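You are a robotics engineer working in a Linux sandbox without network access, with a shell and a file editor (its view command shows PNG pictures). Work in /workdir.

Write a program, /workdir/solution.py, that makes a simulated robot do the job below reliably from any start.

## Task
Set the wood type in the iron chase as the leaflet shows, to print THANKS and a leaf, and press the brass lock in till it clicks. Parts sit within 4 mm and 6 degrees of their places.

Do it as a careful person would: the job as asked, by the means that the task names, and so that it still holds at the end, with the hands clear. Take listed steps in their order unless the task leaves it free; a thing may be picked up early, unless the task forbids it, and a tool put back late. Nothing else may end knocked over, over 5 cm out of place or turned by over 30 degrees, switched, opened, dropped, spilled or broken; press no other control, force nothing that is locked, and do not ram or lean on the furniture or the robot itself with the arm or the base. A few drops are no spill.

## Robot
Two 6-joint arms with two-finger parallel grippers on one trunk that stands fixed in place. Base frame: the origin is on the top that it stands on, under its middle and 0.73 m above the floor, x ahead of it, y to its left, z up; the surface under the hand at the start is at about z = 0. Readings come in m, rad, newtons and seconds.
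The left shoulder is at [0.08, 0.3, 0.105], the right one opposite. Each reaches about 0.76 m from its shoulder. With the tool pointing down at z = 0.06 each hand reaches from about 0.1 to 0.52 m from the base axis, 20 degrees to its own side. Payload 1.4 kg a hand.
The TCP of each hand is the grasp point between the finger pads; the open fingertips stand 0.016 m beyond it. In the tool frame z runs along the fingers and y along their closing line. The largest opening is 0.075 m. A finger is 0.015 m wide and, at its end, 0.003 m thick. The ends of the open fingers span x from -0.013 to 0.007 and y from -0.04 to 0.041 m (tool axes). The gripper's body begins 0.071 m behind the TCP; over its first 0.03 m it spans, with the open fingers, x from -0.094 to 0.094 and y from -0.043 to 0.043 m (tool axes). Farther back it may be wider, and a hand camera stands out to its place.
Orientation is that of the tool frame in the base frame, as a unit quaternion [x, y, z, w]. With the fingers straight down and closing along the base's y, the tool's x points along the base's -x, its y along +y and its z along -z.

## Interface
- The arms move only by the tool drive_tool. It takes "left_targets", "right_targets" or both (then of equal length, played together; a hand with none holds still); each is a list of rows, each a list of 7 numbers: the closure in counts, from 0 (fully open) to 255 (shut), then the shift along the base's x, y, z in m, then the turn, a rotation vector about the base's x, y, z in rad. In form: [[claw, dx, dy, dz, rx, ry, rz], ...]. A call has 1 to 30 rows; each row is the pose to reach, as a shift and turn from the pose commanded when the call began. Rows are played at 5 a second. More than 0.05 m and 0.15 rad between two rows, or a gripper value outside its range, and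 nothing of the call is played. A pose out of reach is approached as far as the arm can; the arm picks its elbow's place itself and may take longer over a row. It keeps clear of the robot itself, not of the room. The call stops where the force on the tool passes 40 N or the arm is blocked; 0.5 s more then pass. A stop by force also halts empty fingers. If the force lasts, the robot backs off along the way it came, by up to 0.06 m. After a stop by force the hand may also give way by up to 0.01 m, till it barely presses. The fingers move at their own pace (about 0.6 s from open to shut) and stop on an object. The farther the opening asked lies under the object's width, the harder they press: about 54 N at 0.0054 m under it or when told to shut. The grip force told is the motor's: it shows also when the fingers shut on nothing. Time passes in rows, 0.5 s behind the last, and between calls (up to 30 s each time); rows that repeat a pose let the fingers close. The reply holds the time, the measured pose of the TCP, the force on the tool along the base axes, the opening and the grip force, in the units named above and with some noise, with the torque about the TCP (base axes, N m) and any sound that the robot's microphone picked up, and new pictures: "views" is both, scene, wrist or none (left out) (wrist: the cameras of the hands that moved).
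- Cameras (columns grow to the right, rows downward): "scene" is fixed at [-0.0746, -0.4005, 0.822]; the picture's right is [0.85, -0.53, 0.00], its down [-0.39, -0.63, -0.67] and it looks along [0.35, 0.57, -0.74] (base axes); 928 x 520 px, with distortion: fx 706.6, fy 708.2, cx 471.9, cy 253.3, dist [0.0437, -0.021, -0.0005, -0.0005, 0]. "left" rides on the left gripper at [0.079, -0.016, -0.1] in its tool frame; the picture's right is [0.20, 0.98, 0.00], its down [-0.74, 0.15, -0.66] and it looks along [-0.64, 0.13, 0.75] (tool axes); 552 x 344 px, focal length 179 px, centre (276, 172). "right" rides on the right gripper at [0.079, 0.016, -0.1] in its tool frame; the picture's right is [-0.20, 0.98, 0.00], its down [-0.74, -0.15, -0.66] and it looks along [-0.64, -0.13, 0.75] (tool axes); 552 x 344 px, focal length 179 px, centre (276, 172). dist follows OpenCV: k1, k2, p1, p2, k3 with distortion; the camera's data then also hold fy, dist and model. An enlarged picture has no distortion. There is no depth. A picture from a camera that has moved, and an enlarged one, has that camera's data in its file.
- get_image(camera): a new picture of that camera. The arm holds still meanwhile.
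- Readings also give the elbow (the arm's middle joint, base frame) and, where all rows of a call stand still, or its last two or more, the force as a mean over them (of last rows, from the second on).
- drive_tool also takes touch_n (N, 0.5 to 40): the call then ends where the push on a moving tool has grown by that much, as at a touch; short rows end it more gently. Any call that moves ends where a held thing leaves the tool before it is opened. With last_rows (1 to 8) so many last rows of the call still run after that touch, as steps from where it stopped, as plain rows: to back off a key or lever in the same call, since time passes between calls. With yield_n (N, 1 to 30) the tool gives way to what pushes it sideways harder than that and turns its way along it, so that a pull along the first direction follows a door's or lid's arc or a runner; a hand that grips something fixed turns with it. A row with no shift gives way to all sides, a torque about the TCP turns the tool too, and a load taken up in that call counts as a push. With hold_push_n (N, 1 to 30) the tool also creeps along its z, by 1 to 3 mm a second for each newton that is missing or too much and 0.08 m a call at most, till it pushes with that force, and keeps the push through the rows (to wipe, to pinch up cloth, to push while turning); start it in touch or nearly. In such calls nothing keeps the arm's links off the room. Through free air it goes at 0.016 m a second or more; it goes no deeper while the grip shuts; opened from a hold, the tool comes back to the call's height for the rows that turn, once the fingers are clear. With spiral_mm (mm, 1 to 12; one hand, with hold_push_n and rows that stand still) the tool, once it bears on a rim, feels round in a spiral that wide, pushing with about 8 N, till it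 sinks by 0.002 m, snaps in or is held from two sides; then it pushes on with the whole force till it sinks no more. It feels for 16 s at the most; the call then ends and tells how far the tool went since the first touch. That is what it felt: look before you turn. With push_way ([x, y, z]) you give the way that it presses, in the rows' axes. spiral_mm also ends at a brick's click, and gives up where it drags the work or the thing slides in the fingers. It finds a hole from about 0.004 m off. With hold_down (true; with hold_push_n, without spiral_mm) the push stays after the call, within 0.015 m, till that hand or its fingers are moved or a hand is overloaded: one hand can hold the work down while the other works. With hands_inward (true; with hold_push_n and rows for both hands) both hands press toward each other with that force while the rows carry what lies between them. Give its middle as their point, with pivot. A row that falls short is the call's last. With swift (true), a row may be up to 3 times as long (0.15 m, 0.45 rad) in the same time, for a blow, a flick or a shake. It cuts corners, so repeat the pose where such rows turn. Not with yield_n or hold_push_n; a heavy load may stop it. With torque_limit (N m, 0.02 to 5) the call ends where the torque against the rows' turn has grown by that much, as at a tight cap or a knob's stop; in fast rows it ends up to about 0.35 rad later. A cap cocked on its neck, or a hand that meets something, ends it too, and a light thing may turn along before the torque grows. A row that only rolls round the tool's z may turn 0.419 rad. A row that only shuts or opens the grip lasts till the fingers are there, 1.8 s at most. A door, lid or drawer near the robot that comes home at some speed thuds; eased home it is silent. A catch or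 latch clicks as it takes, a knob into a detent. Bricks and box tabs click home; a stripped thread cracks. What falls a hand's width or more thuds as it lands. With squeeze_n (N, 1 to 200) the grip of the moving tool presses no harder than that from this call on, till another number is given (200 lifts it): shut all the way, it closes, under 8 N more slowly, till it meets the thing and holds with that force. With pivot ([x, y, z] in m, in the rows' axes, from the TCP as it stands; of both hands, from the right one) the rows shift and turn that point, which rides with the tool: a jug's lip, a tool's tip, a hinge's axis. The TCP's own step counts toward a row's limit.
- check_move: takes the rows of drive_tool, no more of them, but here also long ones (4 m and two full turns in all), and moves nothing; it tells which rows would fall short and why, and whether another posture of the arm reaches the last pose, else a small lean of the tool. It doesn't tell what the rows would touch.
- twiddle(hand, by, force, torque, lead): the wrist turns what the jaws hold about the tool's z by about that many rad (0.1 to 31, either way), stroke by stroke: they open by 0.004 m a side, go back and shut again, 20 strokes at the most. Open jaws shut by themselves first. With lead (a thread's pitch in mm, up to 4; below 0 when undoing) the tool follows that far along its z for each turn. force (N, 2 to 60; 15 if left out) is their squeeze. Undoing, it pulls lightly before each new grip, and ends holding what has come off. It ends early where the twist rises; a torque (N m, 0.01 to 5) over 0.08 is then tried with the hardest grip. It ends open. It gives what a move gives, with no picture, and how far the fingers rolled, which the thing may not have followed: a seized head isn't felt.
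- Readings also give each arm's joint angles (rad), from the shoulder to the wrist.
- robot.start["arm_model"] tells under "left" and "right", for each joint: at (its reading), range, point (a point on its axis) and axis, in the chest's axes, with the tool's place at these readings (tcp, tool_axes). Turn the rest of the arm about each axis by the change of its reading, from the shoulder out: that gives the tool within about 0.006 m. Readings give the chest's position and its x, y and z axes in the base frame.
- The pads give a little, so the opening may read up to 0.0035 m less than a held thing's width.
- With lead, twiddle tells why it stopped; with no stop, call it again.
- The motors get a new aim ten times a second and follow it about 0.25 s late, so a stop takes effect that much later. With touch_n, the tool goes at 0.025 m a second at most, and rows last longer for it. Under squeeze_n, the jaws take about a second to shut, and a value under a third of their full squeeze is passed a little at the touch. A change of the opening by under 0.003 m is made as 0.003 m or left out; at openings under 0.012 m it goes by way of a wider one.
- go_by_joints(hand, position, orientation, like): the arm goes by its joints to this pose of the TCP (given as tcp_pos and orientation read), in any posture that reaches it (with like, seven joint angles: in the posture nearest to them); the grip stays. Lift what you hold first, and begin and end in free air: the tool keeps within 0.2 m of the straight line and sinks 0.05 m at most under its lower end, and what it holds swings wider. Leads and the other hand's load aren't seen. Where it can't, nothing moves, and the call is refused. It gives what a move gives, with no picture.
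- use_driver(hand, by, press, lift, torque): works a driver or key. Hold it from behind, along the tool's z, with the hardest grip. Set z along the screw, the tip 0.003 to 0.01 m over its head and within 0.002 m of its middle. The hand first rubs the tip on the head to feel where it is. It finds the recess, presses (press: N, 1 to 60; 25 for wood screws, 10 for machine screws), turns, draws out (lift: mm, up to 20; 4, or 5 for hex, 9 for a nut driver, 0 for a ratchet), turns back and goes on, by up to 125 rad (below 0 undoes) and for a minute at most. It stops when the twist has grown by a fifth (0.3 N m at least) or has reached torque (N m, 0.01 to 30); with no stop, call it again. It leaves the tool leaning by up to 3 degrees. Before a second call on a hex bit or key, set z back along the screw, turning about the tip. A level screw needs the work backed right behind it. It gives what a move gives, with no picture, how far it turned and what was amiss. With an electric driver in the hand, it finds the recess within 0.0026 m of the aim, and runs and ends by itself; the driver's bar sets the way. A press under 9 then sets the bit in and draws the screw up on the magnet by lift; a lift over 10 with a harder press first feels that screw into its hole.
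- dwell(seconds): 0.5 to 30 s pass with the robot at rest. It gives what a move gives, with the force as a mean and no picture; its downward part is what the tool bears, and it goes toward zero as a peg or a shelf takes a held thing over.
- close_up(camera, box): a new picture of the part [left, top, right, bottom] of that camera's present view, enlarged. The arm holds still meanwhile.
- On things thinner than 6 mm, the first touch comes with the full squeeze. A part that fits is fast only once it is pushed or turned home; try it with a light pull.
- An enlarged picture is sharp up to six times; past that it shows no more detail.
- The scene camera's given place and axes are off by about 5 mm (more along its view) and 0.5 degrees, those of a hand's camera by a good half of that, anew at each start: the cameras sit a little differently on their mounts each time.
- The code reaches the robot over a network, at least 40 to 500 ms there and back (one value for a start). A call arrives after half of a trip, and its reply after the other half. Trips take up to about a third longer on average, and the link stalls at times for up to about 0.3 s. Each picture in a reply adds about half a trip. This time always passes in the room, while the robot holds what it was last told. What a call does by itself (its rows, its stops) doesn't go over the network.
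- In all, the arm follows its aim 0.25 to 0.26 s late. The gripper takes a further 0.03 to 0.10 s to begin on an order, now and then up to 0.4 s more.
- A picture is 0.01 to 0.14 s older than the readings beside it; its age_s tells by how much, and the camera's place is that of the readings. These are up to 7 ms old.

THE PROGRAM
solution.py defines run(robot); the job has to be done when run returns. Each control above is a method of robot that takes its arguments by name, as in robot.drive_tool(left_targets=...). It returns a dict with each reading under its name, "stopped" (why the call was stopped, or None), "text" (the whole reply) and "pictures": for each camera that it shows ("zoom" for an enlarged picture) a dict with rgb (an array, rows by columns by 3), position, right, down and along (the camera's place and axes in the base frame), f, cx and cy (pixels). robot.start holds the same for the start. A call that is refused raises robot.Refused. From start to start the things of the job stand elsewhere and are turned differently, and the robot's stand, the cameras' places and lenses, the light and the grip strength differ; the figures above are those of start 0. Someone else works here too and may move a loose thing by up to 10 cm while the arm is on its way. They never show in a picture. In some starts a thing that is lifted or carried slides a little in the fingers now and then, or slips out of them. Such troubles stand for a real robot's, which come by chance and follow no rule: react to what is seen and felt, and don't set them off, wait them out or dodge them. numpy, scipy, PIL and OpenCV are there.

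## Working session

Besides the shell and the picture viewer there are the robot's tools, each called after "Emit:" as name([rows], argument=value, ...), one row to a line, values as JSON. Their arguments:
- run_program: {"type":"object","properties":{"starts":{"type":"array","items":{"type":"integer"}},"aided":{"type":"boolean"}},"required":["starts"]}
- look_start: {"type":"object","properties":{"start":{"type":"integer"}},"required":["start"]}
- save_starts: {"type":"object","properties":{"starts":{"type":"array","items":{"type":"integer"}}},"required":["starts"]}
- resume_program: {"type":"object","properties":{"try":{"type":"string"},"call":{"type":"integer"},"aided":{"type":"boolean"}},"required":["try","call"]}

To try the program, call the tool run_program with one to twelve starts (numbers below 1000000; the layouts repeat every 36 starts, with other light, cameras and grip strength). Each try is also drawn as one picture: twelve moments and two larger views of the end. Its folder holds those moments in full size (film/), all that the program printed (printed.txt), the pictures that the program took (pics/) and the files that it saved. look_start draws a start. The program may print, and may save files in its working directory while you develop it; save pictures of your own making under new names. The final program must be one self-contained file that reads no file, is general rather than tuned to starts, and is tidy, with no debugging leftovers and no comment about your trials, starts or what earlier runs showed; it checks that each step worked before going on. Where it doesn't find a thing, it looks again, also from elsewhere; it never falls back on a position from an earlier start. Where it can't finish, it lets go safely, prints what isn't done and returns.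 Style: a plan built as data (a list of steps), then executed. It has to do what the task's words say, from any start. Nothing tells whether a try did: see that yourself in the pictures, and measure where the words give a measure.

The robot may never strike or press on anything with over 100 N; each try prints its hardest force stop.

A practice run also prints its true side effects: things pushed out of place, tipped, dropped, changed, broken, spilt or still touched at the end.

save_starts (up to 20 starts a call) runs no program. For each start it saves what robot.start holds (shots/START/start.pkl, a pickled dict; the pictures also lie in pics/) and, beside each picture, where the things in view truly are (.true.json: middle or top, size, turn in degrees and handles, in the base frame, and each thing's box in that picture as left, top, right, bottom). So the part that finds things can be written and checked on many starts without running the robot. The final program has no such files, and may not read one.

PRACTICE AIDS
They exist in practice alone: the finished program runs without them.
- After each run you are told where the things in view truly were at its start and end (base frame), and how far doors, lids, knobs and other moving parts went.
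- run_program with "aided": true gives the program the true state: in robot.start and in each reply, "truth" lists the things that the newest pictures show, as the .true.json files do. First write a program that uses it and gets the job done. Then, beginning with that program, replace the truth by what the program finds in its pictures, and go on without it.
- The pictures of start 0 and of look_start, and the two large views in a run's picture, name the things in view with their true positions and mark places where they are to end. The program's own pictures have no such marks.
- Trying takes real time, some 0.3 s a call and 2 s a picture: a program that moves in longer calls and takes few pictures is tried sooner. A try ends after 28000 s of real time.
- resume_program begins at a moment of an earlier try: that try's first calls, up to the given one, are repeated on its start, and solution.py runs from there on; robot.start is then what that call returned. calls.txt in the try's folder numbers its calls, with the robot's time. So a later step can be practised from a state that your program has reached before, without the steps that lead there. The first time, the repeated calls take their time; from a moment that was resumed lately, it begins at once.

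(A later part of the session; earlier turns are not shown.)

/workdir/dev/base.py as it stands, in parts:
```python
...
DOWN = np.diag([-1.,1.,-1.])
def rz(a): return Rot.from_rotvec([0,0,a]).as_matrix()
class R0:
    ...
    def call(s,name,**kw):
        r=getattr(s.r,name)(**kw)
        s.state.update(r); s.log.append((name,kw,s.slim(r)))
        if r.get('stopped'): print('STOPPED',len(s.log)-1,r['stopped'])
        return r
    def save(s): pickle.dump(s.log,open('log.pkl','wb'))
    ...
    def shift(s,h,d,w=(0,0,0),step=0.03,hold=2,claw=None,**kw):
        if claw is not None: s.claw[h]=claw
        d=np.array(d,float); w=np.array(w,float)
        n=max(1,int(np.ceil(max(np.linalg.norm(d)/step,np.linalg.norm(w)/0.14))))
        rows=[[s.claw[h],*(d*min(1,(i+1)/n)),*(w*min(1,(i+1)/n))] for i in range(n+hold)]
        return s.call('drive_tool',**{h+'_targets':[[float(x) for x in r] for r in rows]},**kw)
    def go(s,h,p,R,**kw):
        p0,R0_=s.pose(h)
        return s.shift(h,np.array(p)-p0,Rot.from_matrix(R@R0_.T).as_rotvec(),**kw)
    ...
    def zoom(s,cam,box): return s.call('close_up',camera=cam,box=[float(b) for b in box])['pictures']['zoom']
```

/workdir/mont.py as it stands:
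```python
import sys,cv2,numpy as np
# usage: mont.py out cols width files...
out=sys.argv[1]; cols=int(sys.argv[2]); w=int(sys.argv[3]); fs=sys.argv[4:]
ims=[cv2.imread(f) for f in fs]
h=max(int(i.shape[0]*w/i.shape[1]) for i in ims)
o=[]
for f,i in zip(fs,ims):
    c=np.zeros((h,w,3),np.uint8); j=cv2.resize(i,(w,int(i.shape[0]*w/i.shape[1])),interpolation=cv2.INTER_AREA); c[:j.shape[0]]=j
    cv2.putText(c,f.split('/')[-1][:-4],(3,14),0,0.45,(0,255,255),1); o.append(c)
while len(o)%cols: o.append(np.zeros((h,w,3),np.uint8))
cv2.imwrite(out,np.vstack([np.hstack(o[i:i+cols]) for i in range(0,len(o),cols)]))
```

View /workdir/m.png

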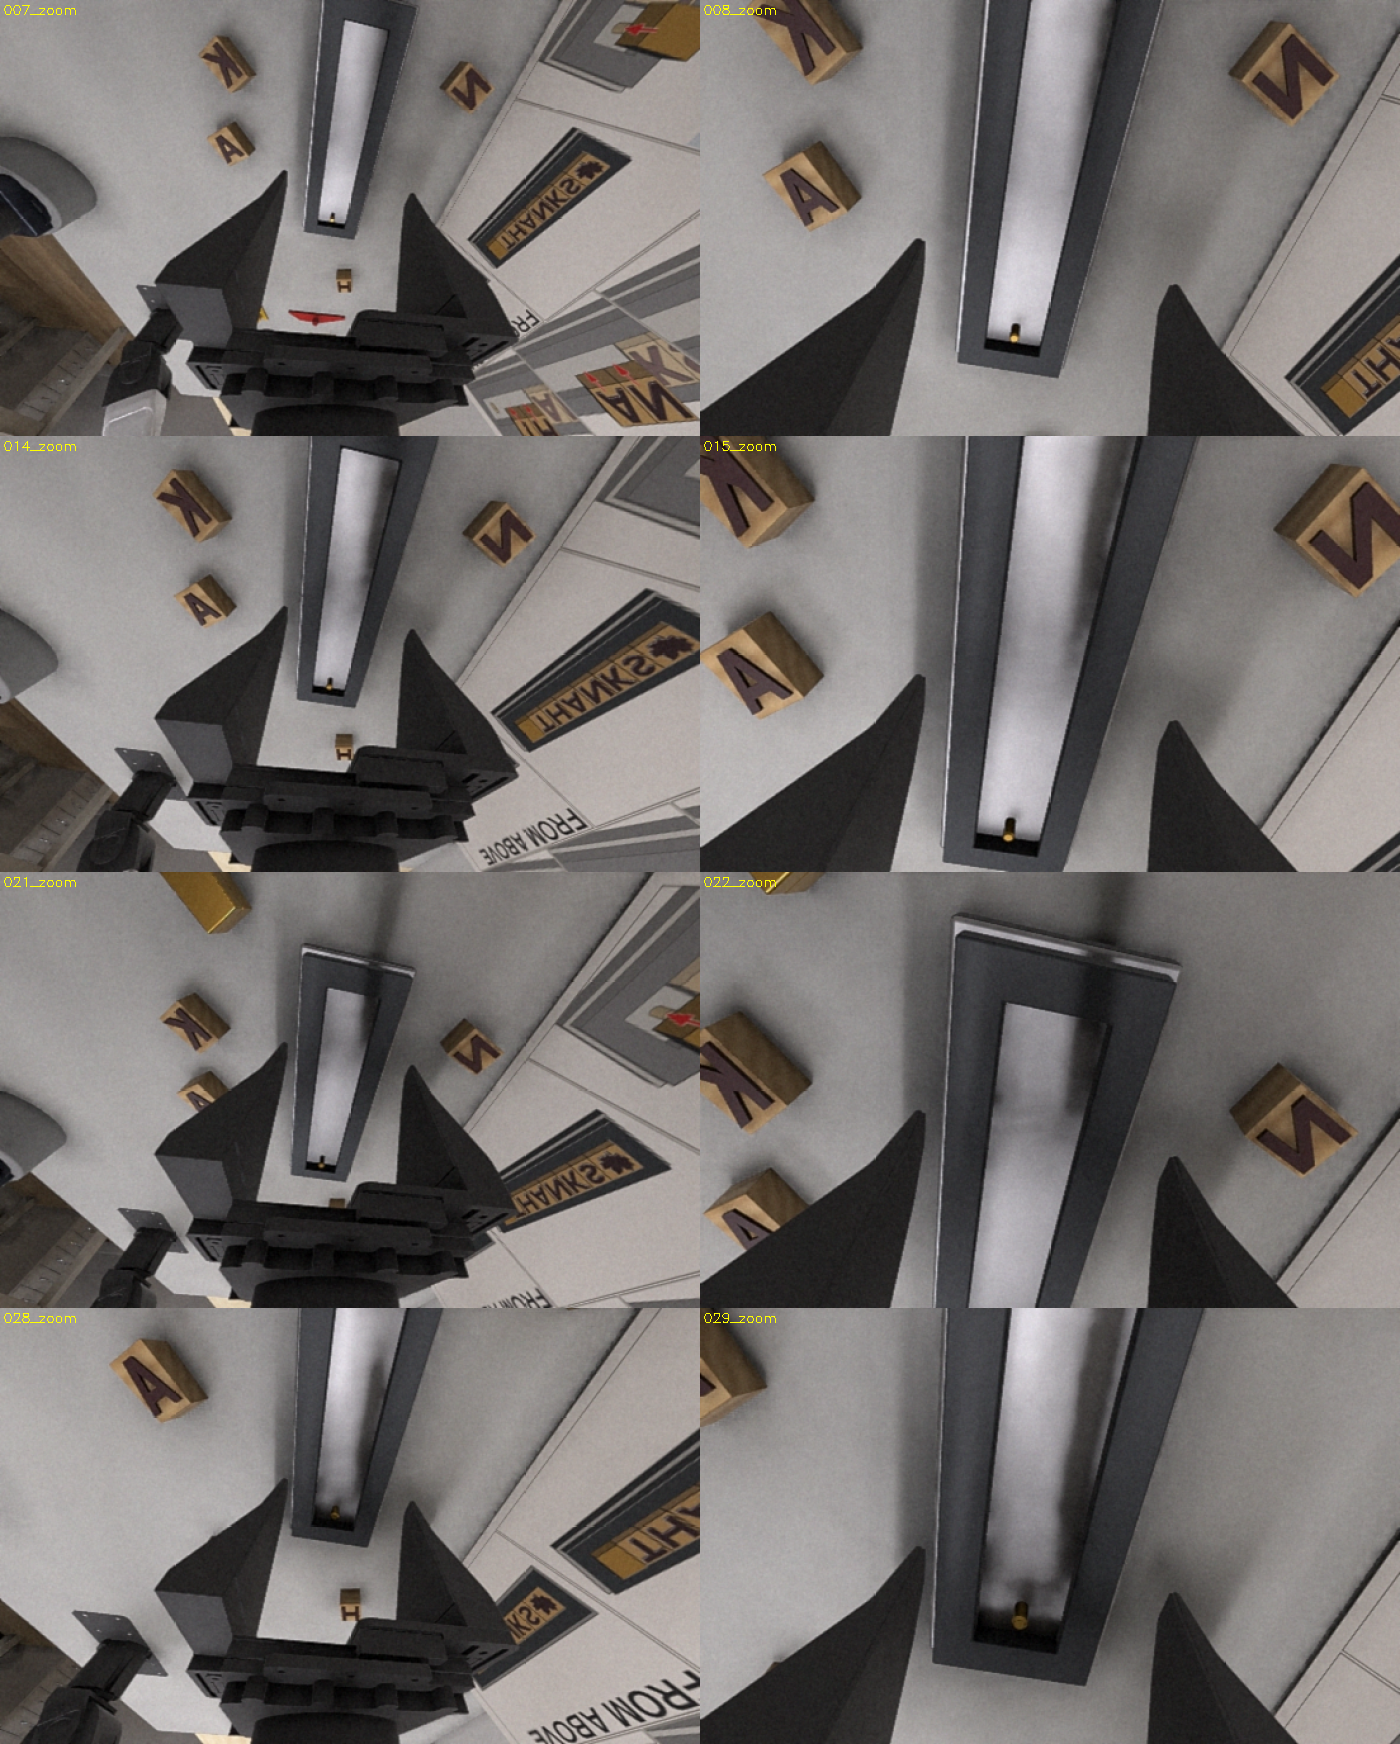

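View /workdir/runs/003_start0/pics/030_zoom.png

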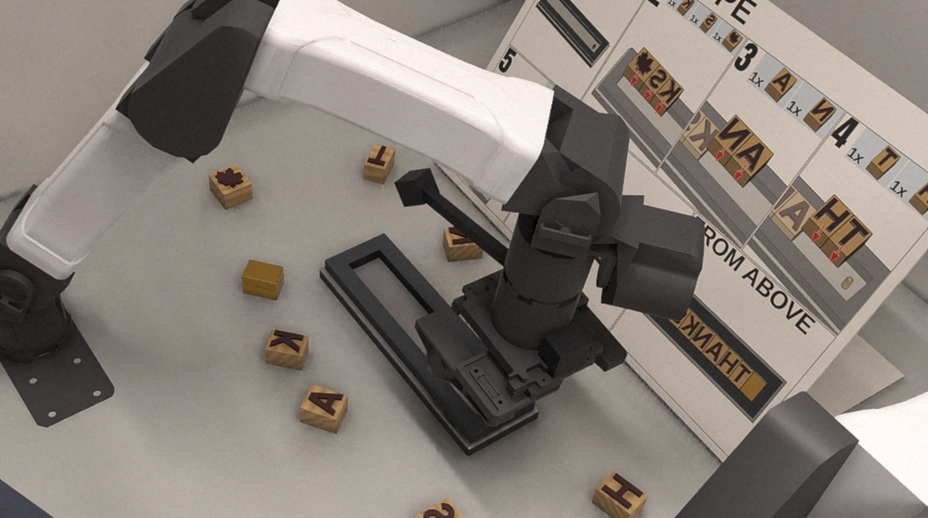

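```bash
cd /workdir; cat runs/003_start0/pics/030_zoom.json; tail -5 runs/003_start0/calls.txt
```

```text
{"position": [-0.0746, -0.4005, 0.822], "right": [0.8487, -0.5288, 0.0], "down": [-0.3919, -0.629, -0.6714], "along": [0.355, 0.5698, -0.7411], "f": 1226.4, "cx": 329.1, "cy": 264.7, "age_s": 0.026}22 23.8 s drive_tool
23 24.0 s get_image
24 24.4 s close_up
25 24.8 s close_up
26 25.2 s close_up
```

```bash
cd /workdir; cat >> dev/base.py <<'EOF'
def proj(p,X):
    X=np.atleast_2d(X)-p['position']; z=X@p['along']
    return np.stack([p['cx']+p['f']*(X@p['right'])/z, p['cy']+p['f']*(X@p['down'])/z],-1)
def woodmask(rgb):
    f=cv2.GaussianBlur(rgb,(0,0),1.0).astype(np.float32)+8
    return ((f[...,0]-f[...,2])/(f[...,0]+f[...,2])>0.17).astype(np.uint8)
def blob_near(p,X):
    u=proj(p,X)[0]; m=cv2.morphologyEx(woodmask(p['rgb']),cv2.MORPH_CLOSE,np.ones((7,7),np.uint8))
    n,lab,st,c=cv2.connectedComponentsWithStats(m)
    best=min((i for i in range(1,n) if st[i,4]>150),key=lambda i:np.linalg.norm(c[i]-u))
    x,y,w,h=st[best,:4]; return x+w/2,y+h/2,w,h
EOF
cat > dev/e2.py <<'EOF'
def run(robot):
    b=R0(robot)
    T={t['name']:t for t in robot.start['truth']}
    for h,names in (('left',['leaf block','brass lock','letter k block','letter a block','letter s block','letter n block','letter t block']),('right',['letter h block'])):
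        base=np.array([0.06,0.3 if h=='left' else -0.3,0])
        for k,nm in enumerate(names):
            c=np.array(T[nm]['centre']); az=np.arctan2(c[1]-base[1],c[0]-base[0])
            for rel,off in (((-1.5,0.02),(0,0.05),(1.5,0.02)) if k%2==0 else ((1.5,0.02),(0,0.05),(-1.5,0.02))):
                if c[0]>0.42 and rel==0: off=0.0
                R=rz(az+rel)@DOWN
                p=c-R[:,0]*off; p[2]=0.065
                if p[0]>0.41: p[0]=0.41
                b.go(h,p,R,claw=0,hold=3)
                pic=b.call('get_image',camera=h)['pictures'][h]
                x,y,w,hh=blob_near(pic,c)
                s=max(hh*0.62,w*0.62/1.6,29)
                z=b.zoom(h,[max(0,x-s*1.6),max(0,y-s),x+s*1.6,y+s]); print(nm,len(b.log)-1,z['f'])
        if h=='left':
            b.go(h,[0.3,0.35,0.1],DOWN)
            for claw in (0,110,140,255):
                b.shift(h,[0,0,0],claw=claw,hold=4); print(claw,b.state['left_opening'],b.state['left_grip_force'])
                b.zoom(h,[180,90,364,205])
            b.shift(h,[0,0,0],claw=0,hold=4)
    b.save()
EOF
cat dev/base.py dev/e2.py > solution.py
```

```text
(no output)
```

Emit:
run_program(starts=[0], aided=true)

```text
start 0: the program ran to its end; ended at 107 s after 82 calls; force stops 0; side effects: none; picture: runs/004_start0/film.png
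truly, at the start (base frame, m): leaf block middle [0.288, 0.358, 0.012], turned -1.0 degrees; letter s block middle [0.245, -0.044, 0.012], turned 90.0 degrees; letter k block middle [0.233, 0.159, 0.012], turned 44.0 degrees; letter n block middle [0.433, 0.181, 0.012], turned 67.0 degrees; letter a block middle [0.228, 0.091, 0.012], turned 36.0 degrees; letter h block middle [0.376, -0.1, 0.012], turned -167.0 degrees; letter t block middle [0.426, 0.309, 0.012], turned 128.0 degrees; brass lock middle [0.255, 0.238, 0.011], turned -138.0 degrees; leaf pane middle [0.365, -0.307, 0.01], turned -165.0 degrees; leaf pane middle [0.48, -0.307, 0.01], turned 35.0 degrees; leaf pane middle [0.345, -0.235, 0.01], turned 91.0 degrees; leaf pane middle [0.479, -0.228, 0.01], turned 134.0 degrees; iron chase middle [0.34, 0.11, 0.012], turned -90.0 degrees; large silicone mat middle [0.36, -0.49, 0.001], turned -90.0 degrees; leaf frame middle [0.36, -0.492, 0.006], turned -90.0 degrees; thanks type leaflet middle [0.57, 0.079, 0.133], turned -91.0 degrees
truly, at the end (base frame, m): leaf block middle [0.27, 0.44, 0.012], turned -6.0 degrees; letter s block middle [0.245, -0.044, 0.012], turned 90.0 degrees; letter k block middle [0.233, 0.159, 0.012], turned 44.0 degrees; letter n block middle [0.433, 0.181, 0.012], turned 67.0 degrees; letter a block middle [0.228, 0.091, 0.012], turned 36.0 degrees; letter h block middle [0.376, -0.1, 0.012], turned -167.0 degrees; letter t block middle [0.426, 0.309, 0.012], turned 128.0 degrees; brass lock middle [0.255, 0.238, 0.011], turned -138.0 degrees; leaf pane middle [0.345, -0.235, 0.01], turned 91.0 degrees; leaf pane middle [0.479, -0.228, 0.01], turned 134.0 degrees; iron chase middle [0.34, 0.11, 0.012], turned -90.0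 degrees; leaf pane middle [0.237, -0.241, 0.01], turned 89.0 degrees; leaf pane middle [0.365, -0.307, 0.01], turned -165.0 degrees; thanks type leaflet middle [0.57, 0.079, 0.133], turned -91.0 degrees; leaf pane middle [0.48, -0.307, 0.01], turned 35.0 degrees; large silicone mat middle [0.36, -0.49, 0.001], turned -90.0 degrees
leaf block 3 1063.4
leaf block 6 917.9
leaf block 9 1060.4
brass lock 12 992.0
brass lock 15 886.2
brass lock 18 1060.4
letter k block 21 1060.4
letter k block 24 917.9
letter k block 27 1060.4
letter a block 30 1060.4
letter a block 33 1056.7
letter a block 36 1060.4
letter s block 39 1060.4
letter s block 42 751.8
letter s block 45 1060.4
letter n block 48 1060.4
letter n block 51 1060.4
letter n block 54 1060.4
letter t block 57 1060.4
letter t block 60 1060.4
letter t block 63 1060.4
0 0.075 0.1
110 0.043 0.0
140 0.034 0.0
255 0.0 41.7
letter h block 76 1060.4
letter h block 79 1060.4
letter h block 82 1060.4
```

```bash
cd /workdir; python3 mont.py m.png 4 440 $(ls runs/004_start0/pics/*zoom.png)
```

```text
(no output)
```

View /workdir/m.png

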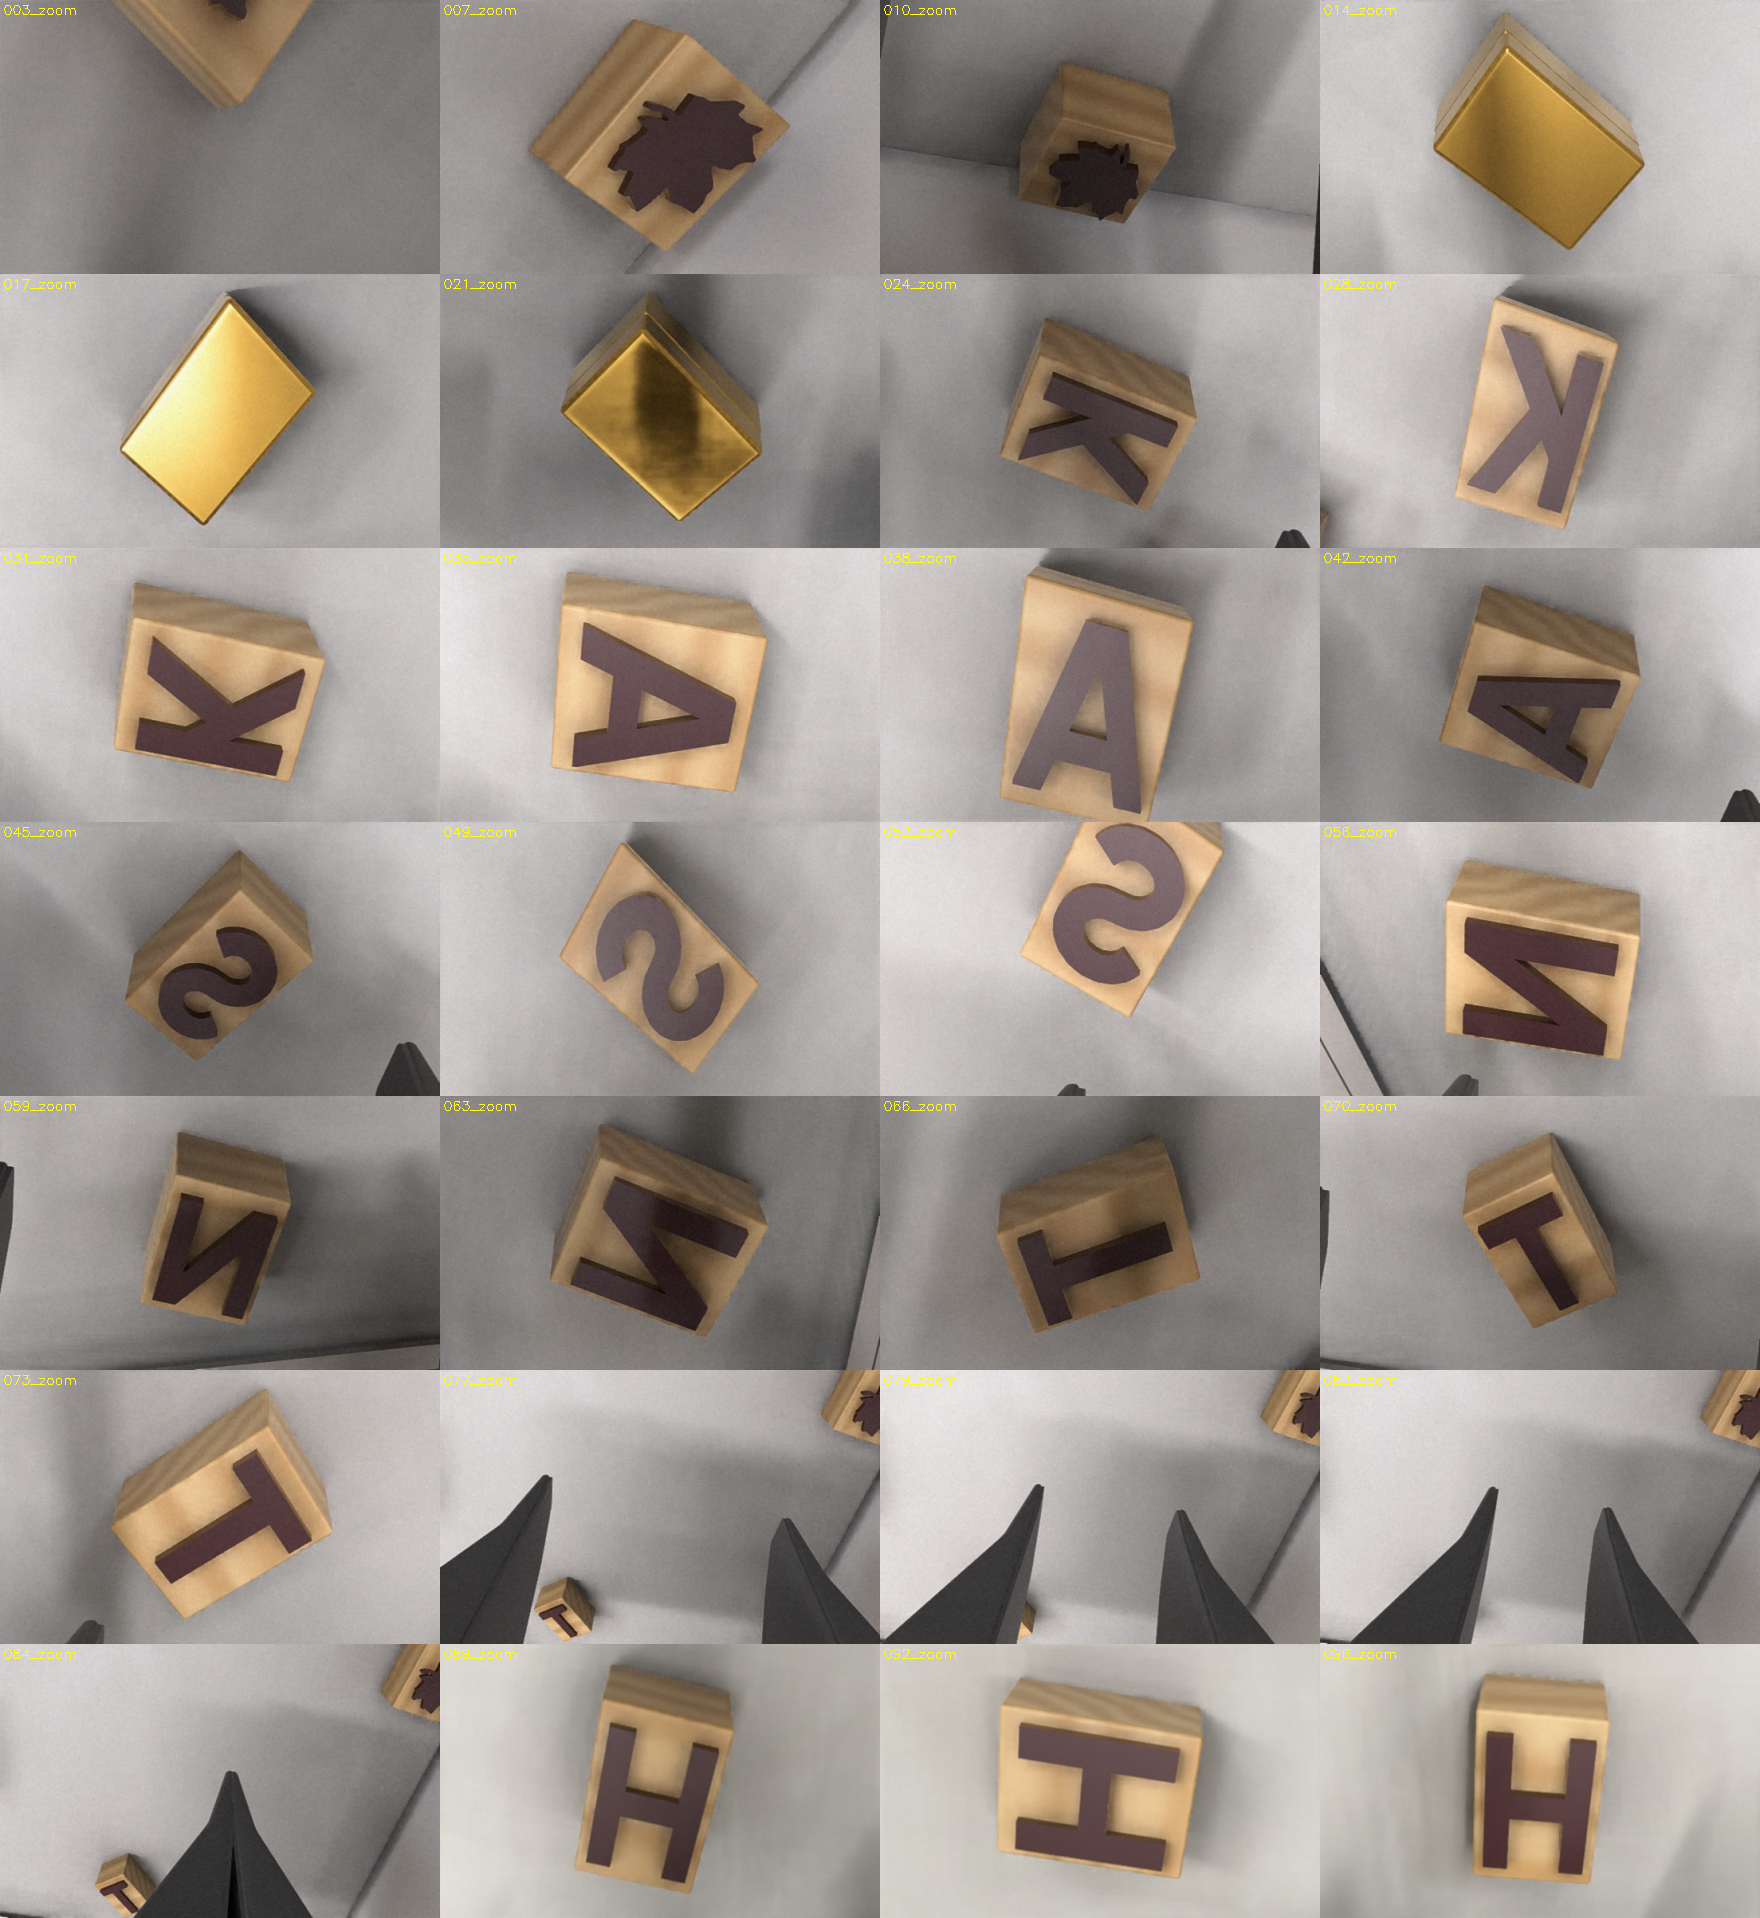

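```bash
cd /workdir; cat > dev/e3.py <<'EOF'
def run(robot):
    b=R0(robot); h='left'
    def zz(cam,u,s):
        W,H=(928,520) if cam=='scene' else (552,344)
        x=np.clip(u[0],s*W/H,W-s*W/H); y=np.clip(u[1],s,H-s)
        return b.zoom(cam,[x-s*W/H,y-s,x+s*W/H,y+s])
    sc=robot.start['pictures']['scene']
    for X in ([0.34,0.02,0.015],[0.34,0.2,0.015]): zz('scene',proj(sc,X)[0],44)
    b.go(h,[0.34,0.3,0.13],DOWN)
    for yaw,p,X in ((-90,[0.34,0.20,0.06],[0.34,0.2,0.02]),(0,[0.33,0.2,0.06],[0.34,0.2,0.02]),(-40,[0.29,0.25,0.06],[0.34,0.2,0.02]),(0,[0.33,0.02,0.06],[0.34,0.02,0.02]),(-90,[0.34,0.02,0.06],[0.34,0.02,0.02]),(60,[0.31,-0.03,0.06],[0.34,0.02,0.02]),(0,[0.26,0.11,0.06],[0.34,0.11,0.02]),(0,[0.36,0.11,0.16],[0.34,0.11,0.02])):
        b.go(h,p,rz(np.radians(yaw))@DOWN,hold=4)
        pic=b.call('get_image',camera=h)['pictures'][h]
        zz(h,proj(pic,X)[0],52 if abs(X[1]-0.11)>0.01 else 100)
    b.save()
EOF
cat dev/base.py dev/e3.py > solution.py
```

```text
(no output)
```

Emit:
run_program(starts=[0], aided=true)

```text
start 0: the program ran to its end; ended at 35 s after 27 calls; force stops 0; side effects: none; picture: runs/005_start0/film.png
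truly, at the start (base frame, m): leaf block middle [0.288, 0.358, 0.012], turned -1.0 degrees; letter s block middle [0.245, -0.044, 0.012], turned 90.0 degrees; letter k block middle [0.233, 0.159, 0.012], turned 44.0 degrees; letter n block middle [0.433, 0.181, 0.012], turned 67.0 degrees; letter a block middle [0.228, 0.091, 0.012], turned 36.0 degrees; letter h block middle [0.376, -0.1, 0.012], turned -167.0 degrees; letter t block middle [0.426, 0.309, 0.012], turned 128.0 degrees; brass lock middle [0.255, 0.238, 0.011], turned -138.0 degrees; leaf pane middle [0.365, -0.307, 0.01], turned -165.0 degrees; leaf pane middle [0.48, -0.307, 0.01], turned 35.0 degrees; leaf pane middle [0.345, -0.235, 0.01], turned 91.0 degrees; leaf pane middle [0.479, -0.228, 0.01], turned 134.0 degrees; iron chase middle [0.34, 0.11, 0.012], turned -90.0 degrees; large silicone mat middle [0.36, -0.49, 0.001], turned -90.0 degrees; leaf frame middle [0.36, -0.492, 0.006], turned -90.0 degrees; thanks type leaflet middle [0.57, 0.079, 0.133], turned -91.0 degrees
truly, at the end (base frame, m): leaf block middle [0.288, 0.358, 0.012], turned -1.0 degrees; letter s block middle [0.245, -0.044, 0.012], turned 90.0 degrees; letter k block middle [0.233, 0.159, 0.012], turned 44.0 degrees; letter n block middle [0.433, 0.181, 0.012], turned 67.0 degrees; letter a block middle [0.228, 0.091, 0.012], turned 36.0 degrees; letter h block middle [0.376, -0.1, 0.012], turned -167.0 degrees; letter t block middle [0.426, 0.309, 0.012], turned 128.0 degrees; brass lock middle [0.255, 0.238, 0.011], turned -138.0 degrees; leaf pane middle [0.365, -0.307, 0.01], turned -165.0 degrees; iron chase middle [0.34, 0.11, 0.012], turned -90.0 degrees; leaf pane middle [0.48, -0.307, 0.01], turned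 35.0 degrees; leaf pane middle [0.345, -0.235, 0.01], turned 91.0 degrees; leaf pane middle [0.479, -0.228, 0.01], turned 134.0 degrees; thanks type leaflet middle [0.57, 0.079, 0.133], turned -91.0 degrees; large silicone mat middle [0.36, -0.49, 0.001], turned -90.0 degrees; leaf frame middle [0.36, -0.492, 0.006], turned -90.0 degrees
```

```bash
cd /workdir; python3 mont.py m.png 3 600 $(ls runs/005_start0/pics/*zoom.png)
```

```text
(no output)
```

View /workdir/m.png

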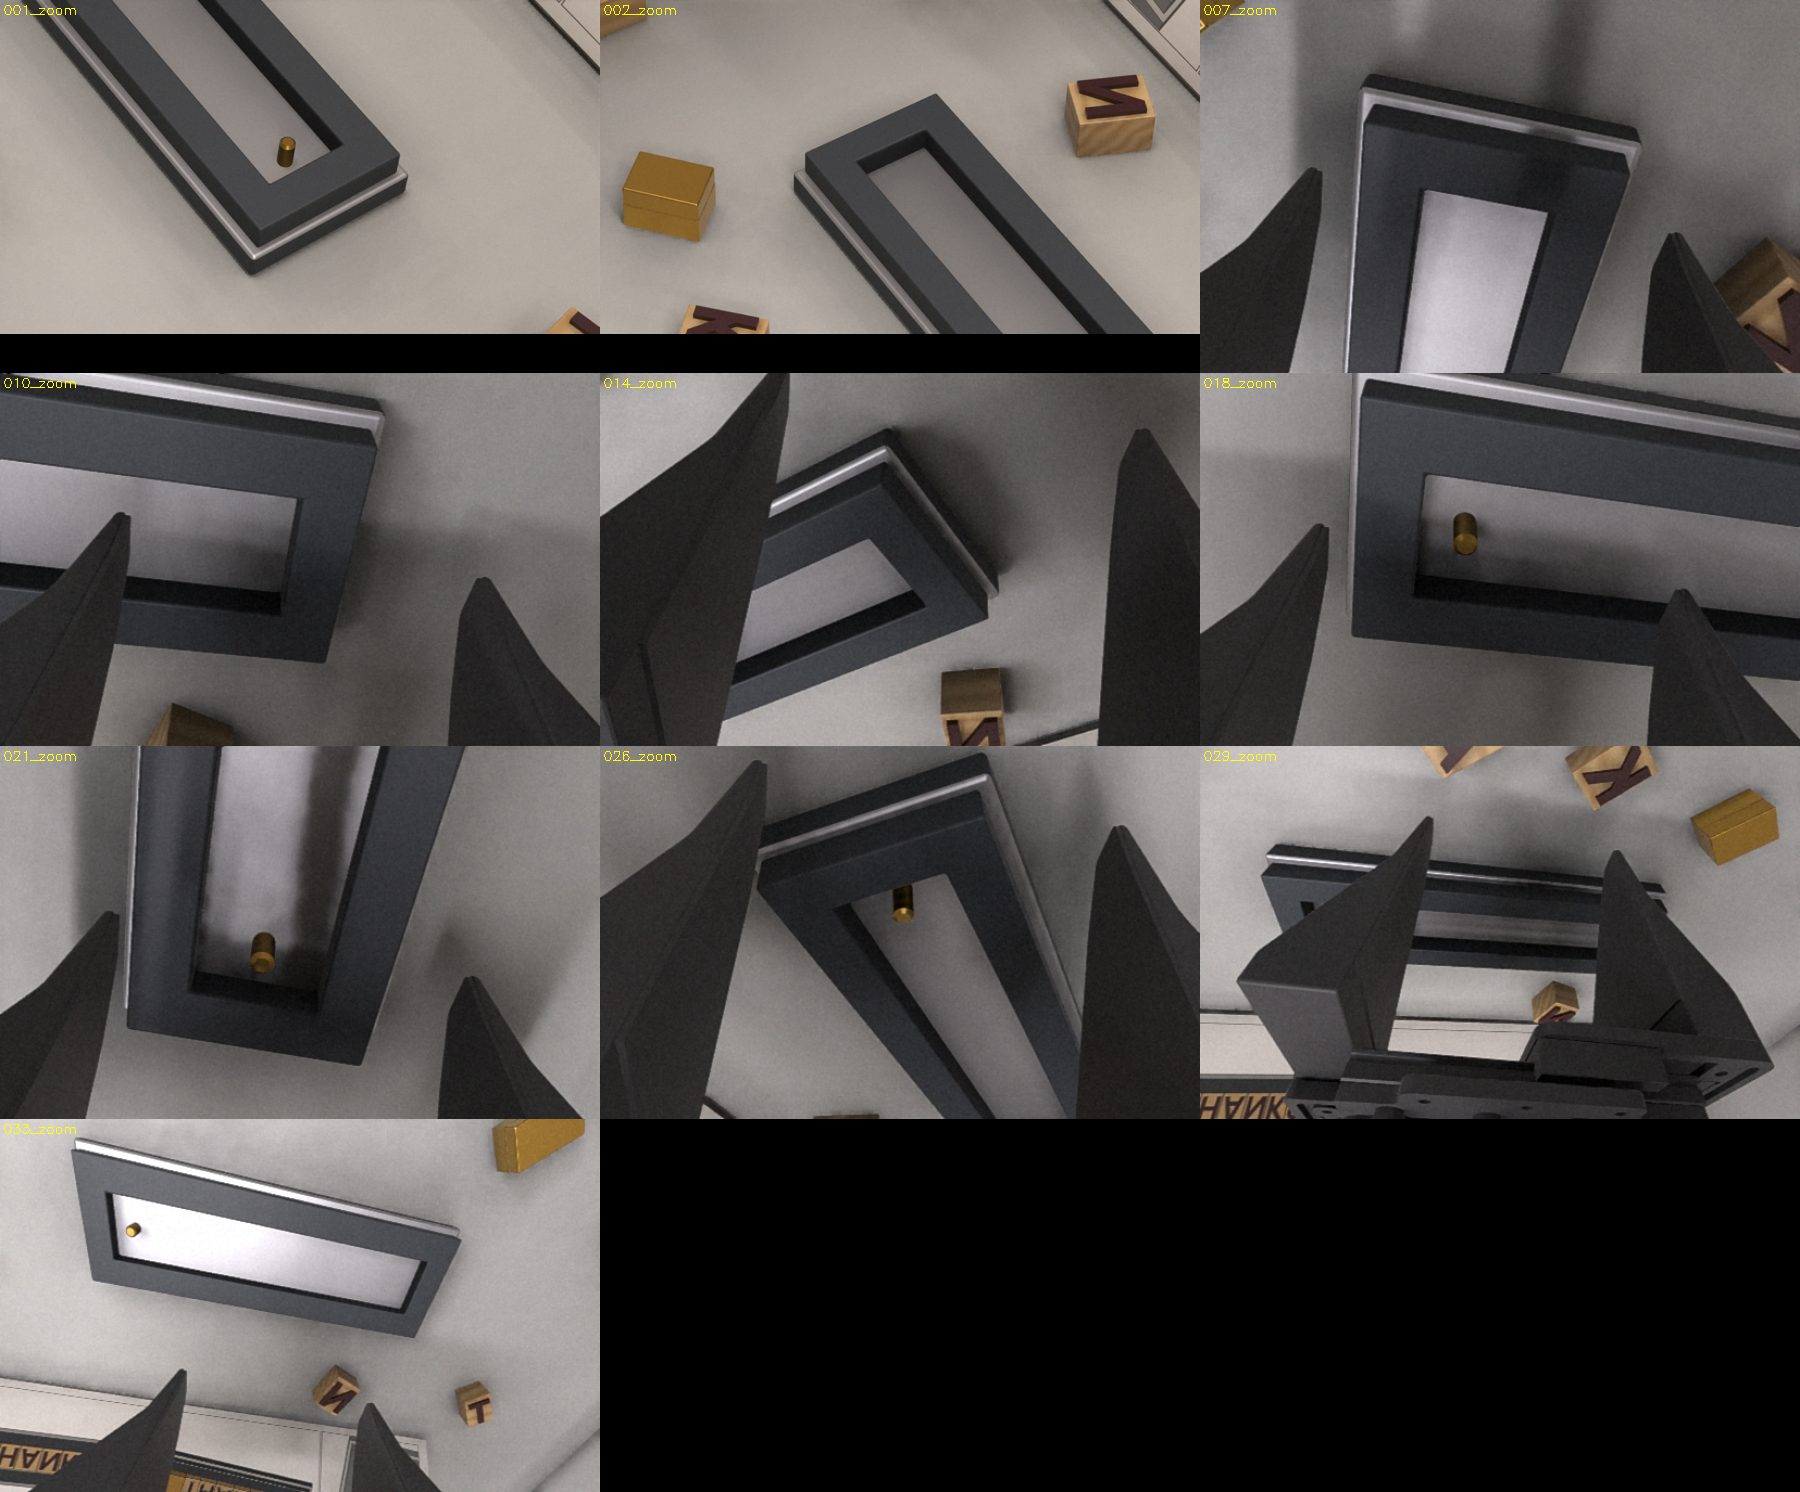

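```bash
cd /workdir
cat > dev/io_.py <<'EOF'
import json,cv2,numpy as np,glob,pickle
def load(f):
    f=f[:-4] if f.endswith('.png') else f
    d=json.load(open(f+'.json')); d={k:(np.array(v) if isinstance(v,list) else v) for k,v in d.items()}
    d['rgb']=cv2.imread(f+'.png')[:,:,::-1].copy(); return d
EOF
cat > dev/geo1.py <<'EOF'
import sys; sys.path.insert(0,'dev')
from io_ import *
from scipy.spatial.transform import Rotation as Rot
from scipy.optimize import least_squares
from scipy.ndimage import map_coordinates, gaussian_filter
np.set_printoptions(precision=3,suppress=True,linewidth=200)
# manual corner picks (montage px of width 600) -> initial camera poses
P='runs/005_start0/pics/'
names=['fx','fy','px','py','zt','zf','bx','by','zb','ox']
g0=np.array([110,33,95,17,21,12,113,36,9,0.])
def corners(g):
    fx,fy,px,py,zt,zf,bx,by,zb,ox=g
    return lambda k,sx,sy:{'ft':(sx*fx,sy*fy,zt),'fb':(sx*fx,sy*fy,zf),'pt':(sx*px+ox,sy*py,zt),'pb':(sx*px+ox,sy*py,zf),'b0':(sx*bx,sy*by,0),'b1':(sx*bx,sy*by,zb)}[k]
Rc=Rot.from_euler('z',-90,degrees=True).as_matrix(); tc=np.array([340,110,0.])
def cam(p):
    R=np.stack([p['right'],p['down'],p['along']],1); R=Rot.from_matrix(R).as_matrix()
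    return Rc.T@R, Rc.T@(p['position']*1000-tc)
def pr(p,R,t,X):
    Y=(X-t)@R; return np.stack([p['cx']+p['f']*Y[...,0]/Y[...,2],p['cy']+p['f']*Y[...,1]/Y[...,2]],-1)
def boxes(g):
    fx,fy,px,py,zt,zf,bx,by,zb,ox=g
    return [((-fx,py,zf),(fx,fy,zt),0),((-fx,-fy,zf),(fx,-py,zt),0),((-fx,-fy,zf),(-px+ox,fy,zt),0),((px+ox,-fy,zf),(fx,fy,zt),0),((-bx,-by,zb),(bx,by,zf),1),((-bx,-by,0),(bx,by,zb),0)]
def cast(g,o,D):
    best=np.full(len(D),1e9); m=np.ones(len(D)); top=np.ones(len(D),bool)
    for lo,hi,mat in boxes(g):
        a=(np.array(lo)-o)/D; b=(np.array(hi)-o)/D
        tn=np.minimum(a,b); t0=tn.max(1); t1=np.maximum(a,b).min(1)
        h=(t0<t1)&(t0<best); best[h]=t0[h]; m[h]=mat; top[h]=tn.argmax(1)[h]==2
    return best,m+0.3*top*(m==0)
def samples(g):
    c=corners(g); A=[];B=[]
    for k in ('ft','fb','pt','pb','b0','b1'):
        q=[(-1,-1),(1,-1),(1,1),(-1,1)]
        for i in range(4):
            a=np.array(c(k,*q[i])); b=np.array(c(k,*q[(i+1)%4])); n=100 if i%2==0 else 30
            s=(np.arange(n)+.5)/n; A.append(a+s[:,None]*(b-a)); B.append(np.tile((b-a)/np.linalg.norm(b-a),(n,1)))
    return np.vstack(A),np.vstack(B)
KIND=np.repeat(np.arange(6),260)
def measure(p,R,t,g,L):
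    X,T=samples(g); u=pr(p,R,t,X); tn=pr(p,R,t,X+T*.1)-u; tn/=np.linalg.norm(tn,axis=1)[:,None]; n=np.stack([-tn[:,1],tn[:,0]],1)
    ray=lambda v:np.stack([(v[:,0]-p['cx'])/p['f'],(v[:,1]-p['cy'])/p['f'],np.ones(len(v))],1)@R.T
    d,_=cast(g,t,X-t); vis=d>0.998
    ma=cast(g,t,ray(u+n*2))[1]; mb=cast(g,t,ray(u-n*2))[1]; pol=np.sign(ma-mb)
    H,W=p['rgb'].shape[:2]
    ok=vis&(pol!=0)&(u[:,0]>4)&(u[:,0]<W-4)&(u[:,1]>4)&(u[:,1]<H-4)&(((X-t)@R)[:,2]>10)
    if L>6: ok&=np.abs(ma-mb)>.5
    s=np.arange(-L,L+.1,.5); G=p['g']
    prof=sum(map_coordinates(G,[(u[:,1,None]+n[:,1,None]*s+tn[:,1,None]*k),(u[:,0,None]+n[:,0,None]*s+tn[:,0,None]*k)],order=1,mode='nearest') for k in(-3,-1.5,0,1.5,3))/5
    gr=np.gradient(prof,axis=1)*pol[:,None]; i=np.clip((gr*np.exp(-(s/L)**2)).argmax(1),1,len(s)-2); r=np.arange(len(u))
    a,b,c=gr[r,i-1],gr[r,i],gr[r,i+1]; off=s[i]+.5*np.clip(.5*(a-c)/np.minimum(a-2*b+c,-1e-6),-1,1)
    ok&=b>np.where(np.abs(ma-mb)>.5,3,1.0)
    return np.where(ok)[0],(u+n*off[:,None])[ok],n[ok]
def upd(R,t,x): 
    dR=Rot.from_rotvec(x[:3]).as_matrix(); return dR@R,t+x[3:]
def draw(p,R,t,g,m):
    im=p['rgb'][:,:,::-1].copy(); X,_=samples(g)
    for u in pr(p,R,t,X[m[0]]): cv2.circle(im,(int(u[0]),int(u[1])),1,(0,0,255),-1)
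    return cv2.resize(im,(552,344))
if __name__=='__main__':
    import cv2
    views=[]
    k=552/600
    picks={P+'001_zoom':[(('ft',1,-1),(262,232)),(('ft',1,1),(399,153)),(('pt',1,-1),(270,183)),(('pt',1,1),(343,147))],
     P+'002_zoom':[(('ft',-1,-1),(205,155)),(('ft',-1,1),(336,94)),(('pt',-1,-1),(256,163)),(('pt',-1,1),(325,130))],
     P+'007_zoom':[(('ft',-1,-1),(166,123)),(('ft',-1,1),(428,173)),(('pt',-1,-1),(223,190)),(('pt',-1,1),(353,213))],
     P+'010_zoom':[(('ft',-1,-1),(376,74)),(('ft',-1,1),(325,290)),(('pt',-1,-1),(303,126)),(('pt',-1,1),(280,241))],
     P+'014_zoom':[(('ft',-1,-1),(280,110)),(('ft',-1,1),(388,245)),(('pt',-1,-1),(269,166)),(('pt',-1,1),(326,233))],
     P+'018_zoom':[(('ft',1,-1),(162,25)),(('ft',1,1),(152,263)),(('pt',1,-1),(222,101)),(('pt',1,1),(214,226))],
     P+'021_zoom':[(('ft',1,-1),(127,282)),(('ft',1,1),(360,319)),(('pt',1,-1),(189,246)),(('pt',1,1),(318,265))],
     P+'026_zoom':[(('ft',1,1),(159,140)),(('ft',1,-1),(378,70)),(('pt',1,1),(234,163)),(('pt',1,-1),(346,128))],
     P+'033_zoom':[(('ft',1,-1),(72,32)),(('ft',1,1),(93,160)),(('ft',-1,-1),(461,120)),(('ft',-1,1),(415,218))]}
    for f,pk in picks.items():
        p=load(f); p['cx']-=.5; p['cy']-=.5; p['g']=gaussian_filter(p['rgb'].astype(float).mean(2),.7); R,t=cam(p); c=corners(g0); sc=p['rgb'].shape[1]/600
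        X=np.array([c(*a) for a,_ in pk]); U=np.array([b for _,b in pk])*sc
        w=500 if p['rgb'].shape[1]>600 else 20
        x=least_squares(lambda x:np.r_[(pr(p,*upd(R,t,x),X)-U).ravel(),x[:3]*w,x[3:]*.1],np.zeros(6)).x
        views.append([f,p,*upd(R,t,x),R,t])
    g=g0.copy()
    for L in (10,8,5,4,3,3):
        M=[measure(v[1],v[2],v[3],g,L) for v in views]
        def res(x):
            gg=x[:10]; X,_=samples(gg); out=[[(gg[6]-113)*100,gg[9]*1]]
            for i,(v,m) in enumerate(zip(views,M)):
                R,t=upd(v[2],v[3],x[10+6*i:16+6*i]); out.append(((pr(v[1],R,t,X[m[0]])-m[1])*m[2]).sum(1))
                if v[1]['rgb'].shape[1]>600: out.append(Rot.from_matrix(R@v[4].T).as_rotvec()*300)
            return np.concatenate(out)
        s=least_squares(res,np.r_[g,np.zeros(6*len(views))],loss='cauchy',f_scale=max(.5,L/6),x_scale=np.r_[np.ones(10),np.tile([.01]*3+[1]*3,len(views))],max_nfev=30)
        g=s.x[:10]
        for i,v in enumerate(views): v[2],v[3]=upd(v[2],v[3],s.x[10+6*i:16+6*i])
        print(L,dict(zip(names,np.round(g,2).tolist())),np.median(abs(s.fun)))
    for v in views: print(v[0][-8:],np.degrees(Rc@Rot.from_matrix(v[2]@v[4].T).as_rotvec()),Rc@(v[3]-v[5]))
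    ims=[draw(v[1],v[2],v[3],g,m) for v,m in zip(views,M)]
    cv2.imwrite('m.png',np.vstack([np.hstack(ims[i:i+3]) for i in (0,3,6)]))
    pickle.dump((views,g),open('dev/geo1.pkl','wb'))
EOF
time python3 dev/geo1.py
```

```text
10 {'fx': 110.33, 'fy': 31.92, 'px': 95.31, 'py': 16.63, 'zt': 22.68, 'zf': 12.39, 'bx': 113.0, 'by': 35.61, 'zb': 10.51, 'ox': 0.02} 0.19484515984824638
8 {'fx': 110.29, 'fy': 31.97, 'px': 95.26, 'py': 16.64, 'zt': 22.66, 'zf': 12.39, 'bx': 113.0, 'by': 35.78, 'zb': 10.52, 'ox': 0.04} 0.21164483858539698
5 {'fx': 110.21, 'fy': 31.93, 'px': 95.62, 'py': 16.94, 'zt': 23.51, 'zf': 12.31, 'bx': 113.0, 'by': 35.86, 'zb': 10.5, 'ox': 0.01} 0.19623879669100397
4 {'fx': 110.18, 'fy': 31.9, 'px': 95.61, 'py': 16.94, 'zt': 23.35, 'zf': 12.15, 'bx': 113.0, 'by': 35.84, 'zb': 10.36, 'ox': 0.02} 0.1752904738734955
3 {'fx': 110.1, 'fy': 31.85, 'px': 95.54, 'py': 16.91, 'zt': 22.87, 'zf': 11.68, 'bx': 113.0, 'by': 35.81, 'zb': 9.99, 'ox': 0.02} 0.13186188069621613
3 {'fx': 110.1, 'fy': 31.82, 'px': 95.55, 'py': 16.91, 'zt': 22.85, 'zf': 11.66, 'bx': 113.0, 'by': 35.79, 'zb': 9.99, 'ox': 0.02} 0.13571058755623383
001_zoom [-0.248 -0.386 -0.07 ] [-7.788 -0.657  4.601]
002_zoom [-0.214 -0.191 -0.035] [-5.46  -1.876  7.062]
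007_zoom [ 2.776  2.981 -1.062] [10.863  2.576  5.139]
010_zoom [ 2.874  2.94  -1.162] [7.243 2.403 3.941]
014_zoom [ 2.103  3.293 -1.456] [9.572 3.434 7.154]
018_zoom [ 4.269  1.813 -1.099] [ 9.439  7.021 -0.552]
021_zoom [ 3.74   1.274 -1.023] [12.263  5.666  4.295]
026_zoom [ 4.352  1.614 -1.146] [  6.803   8.04  -11.035]
033_zoom [ 3.147  2.066 -1.244] [5.84  5.509 1.27 ]
real	0m6.328s
user	0m10.358s
sys	0m0.268s
```

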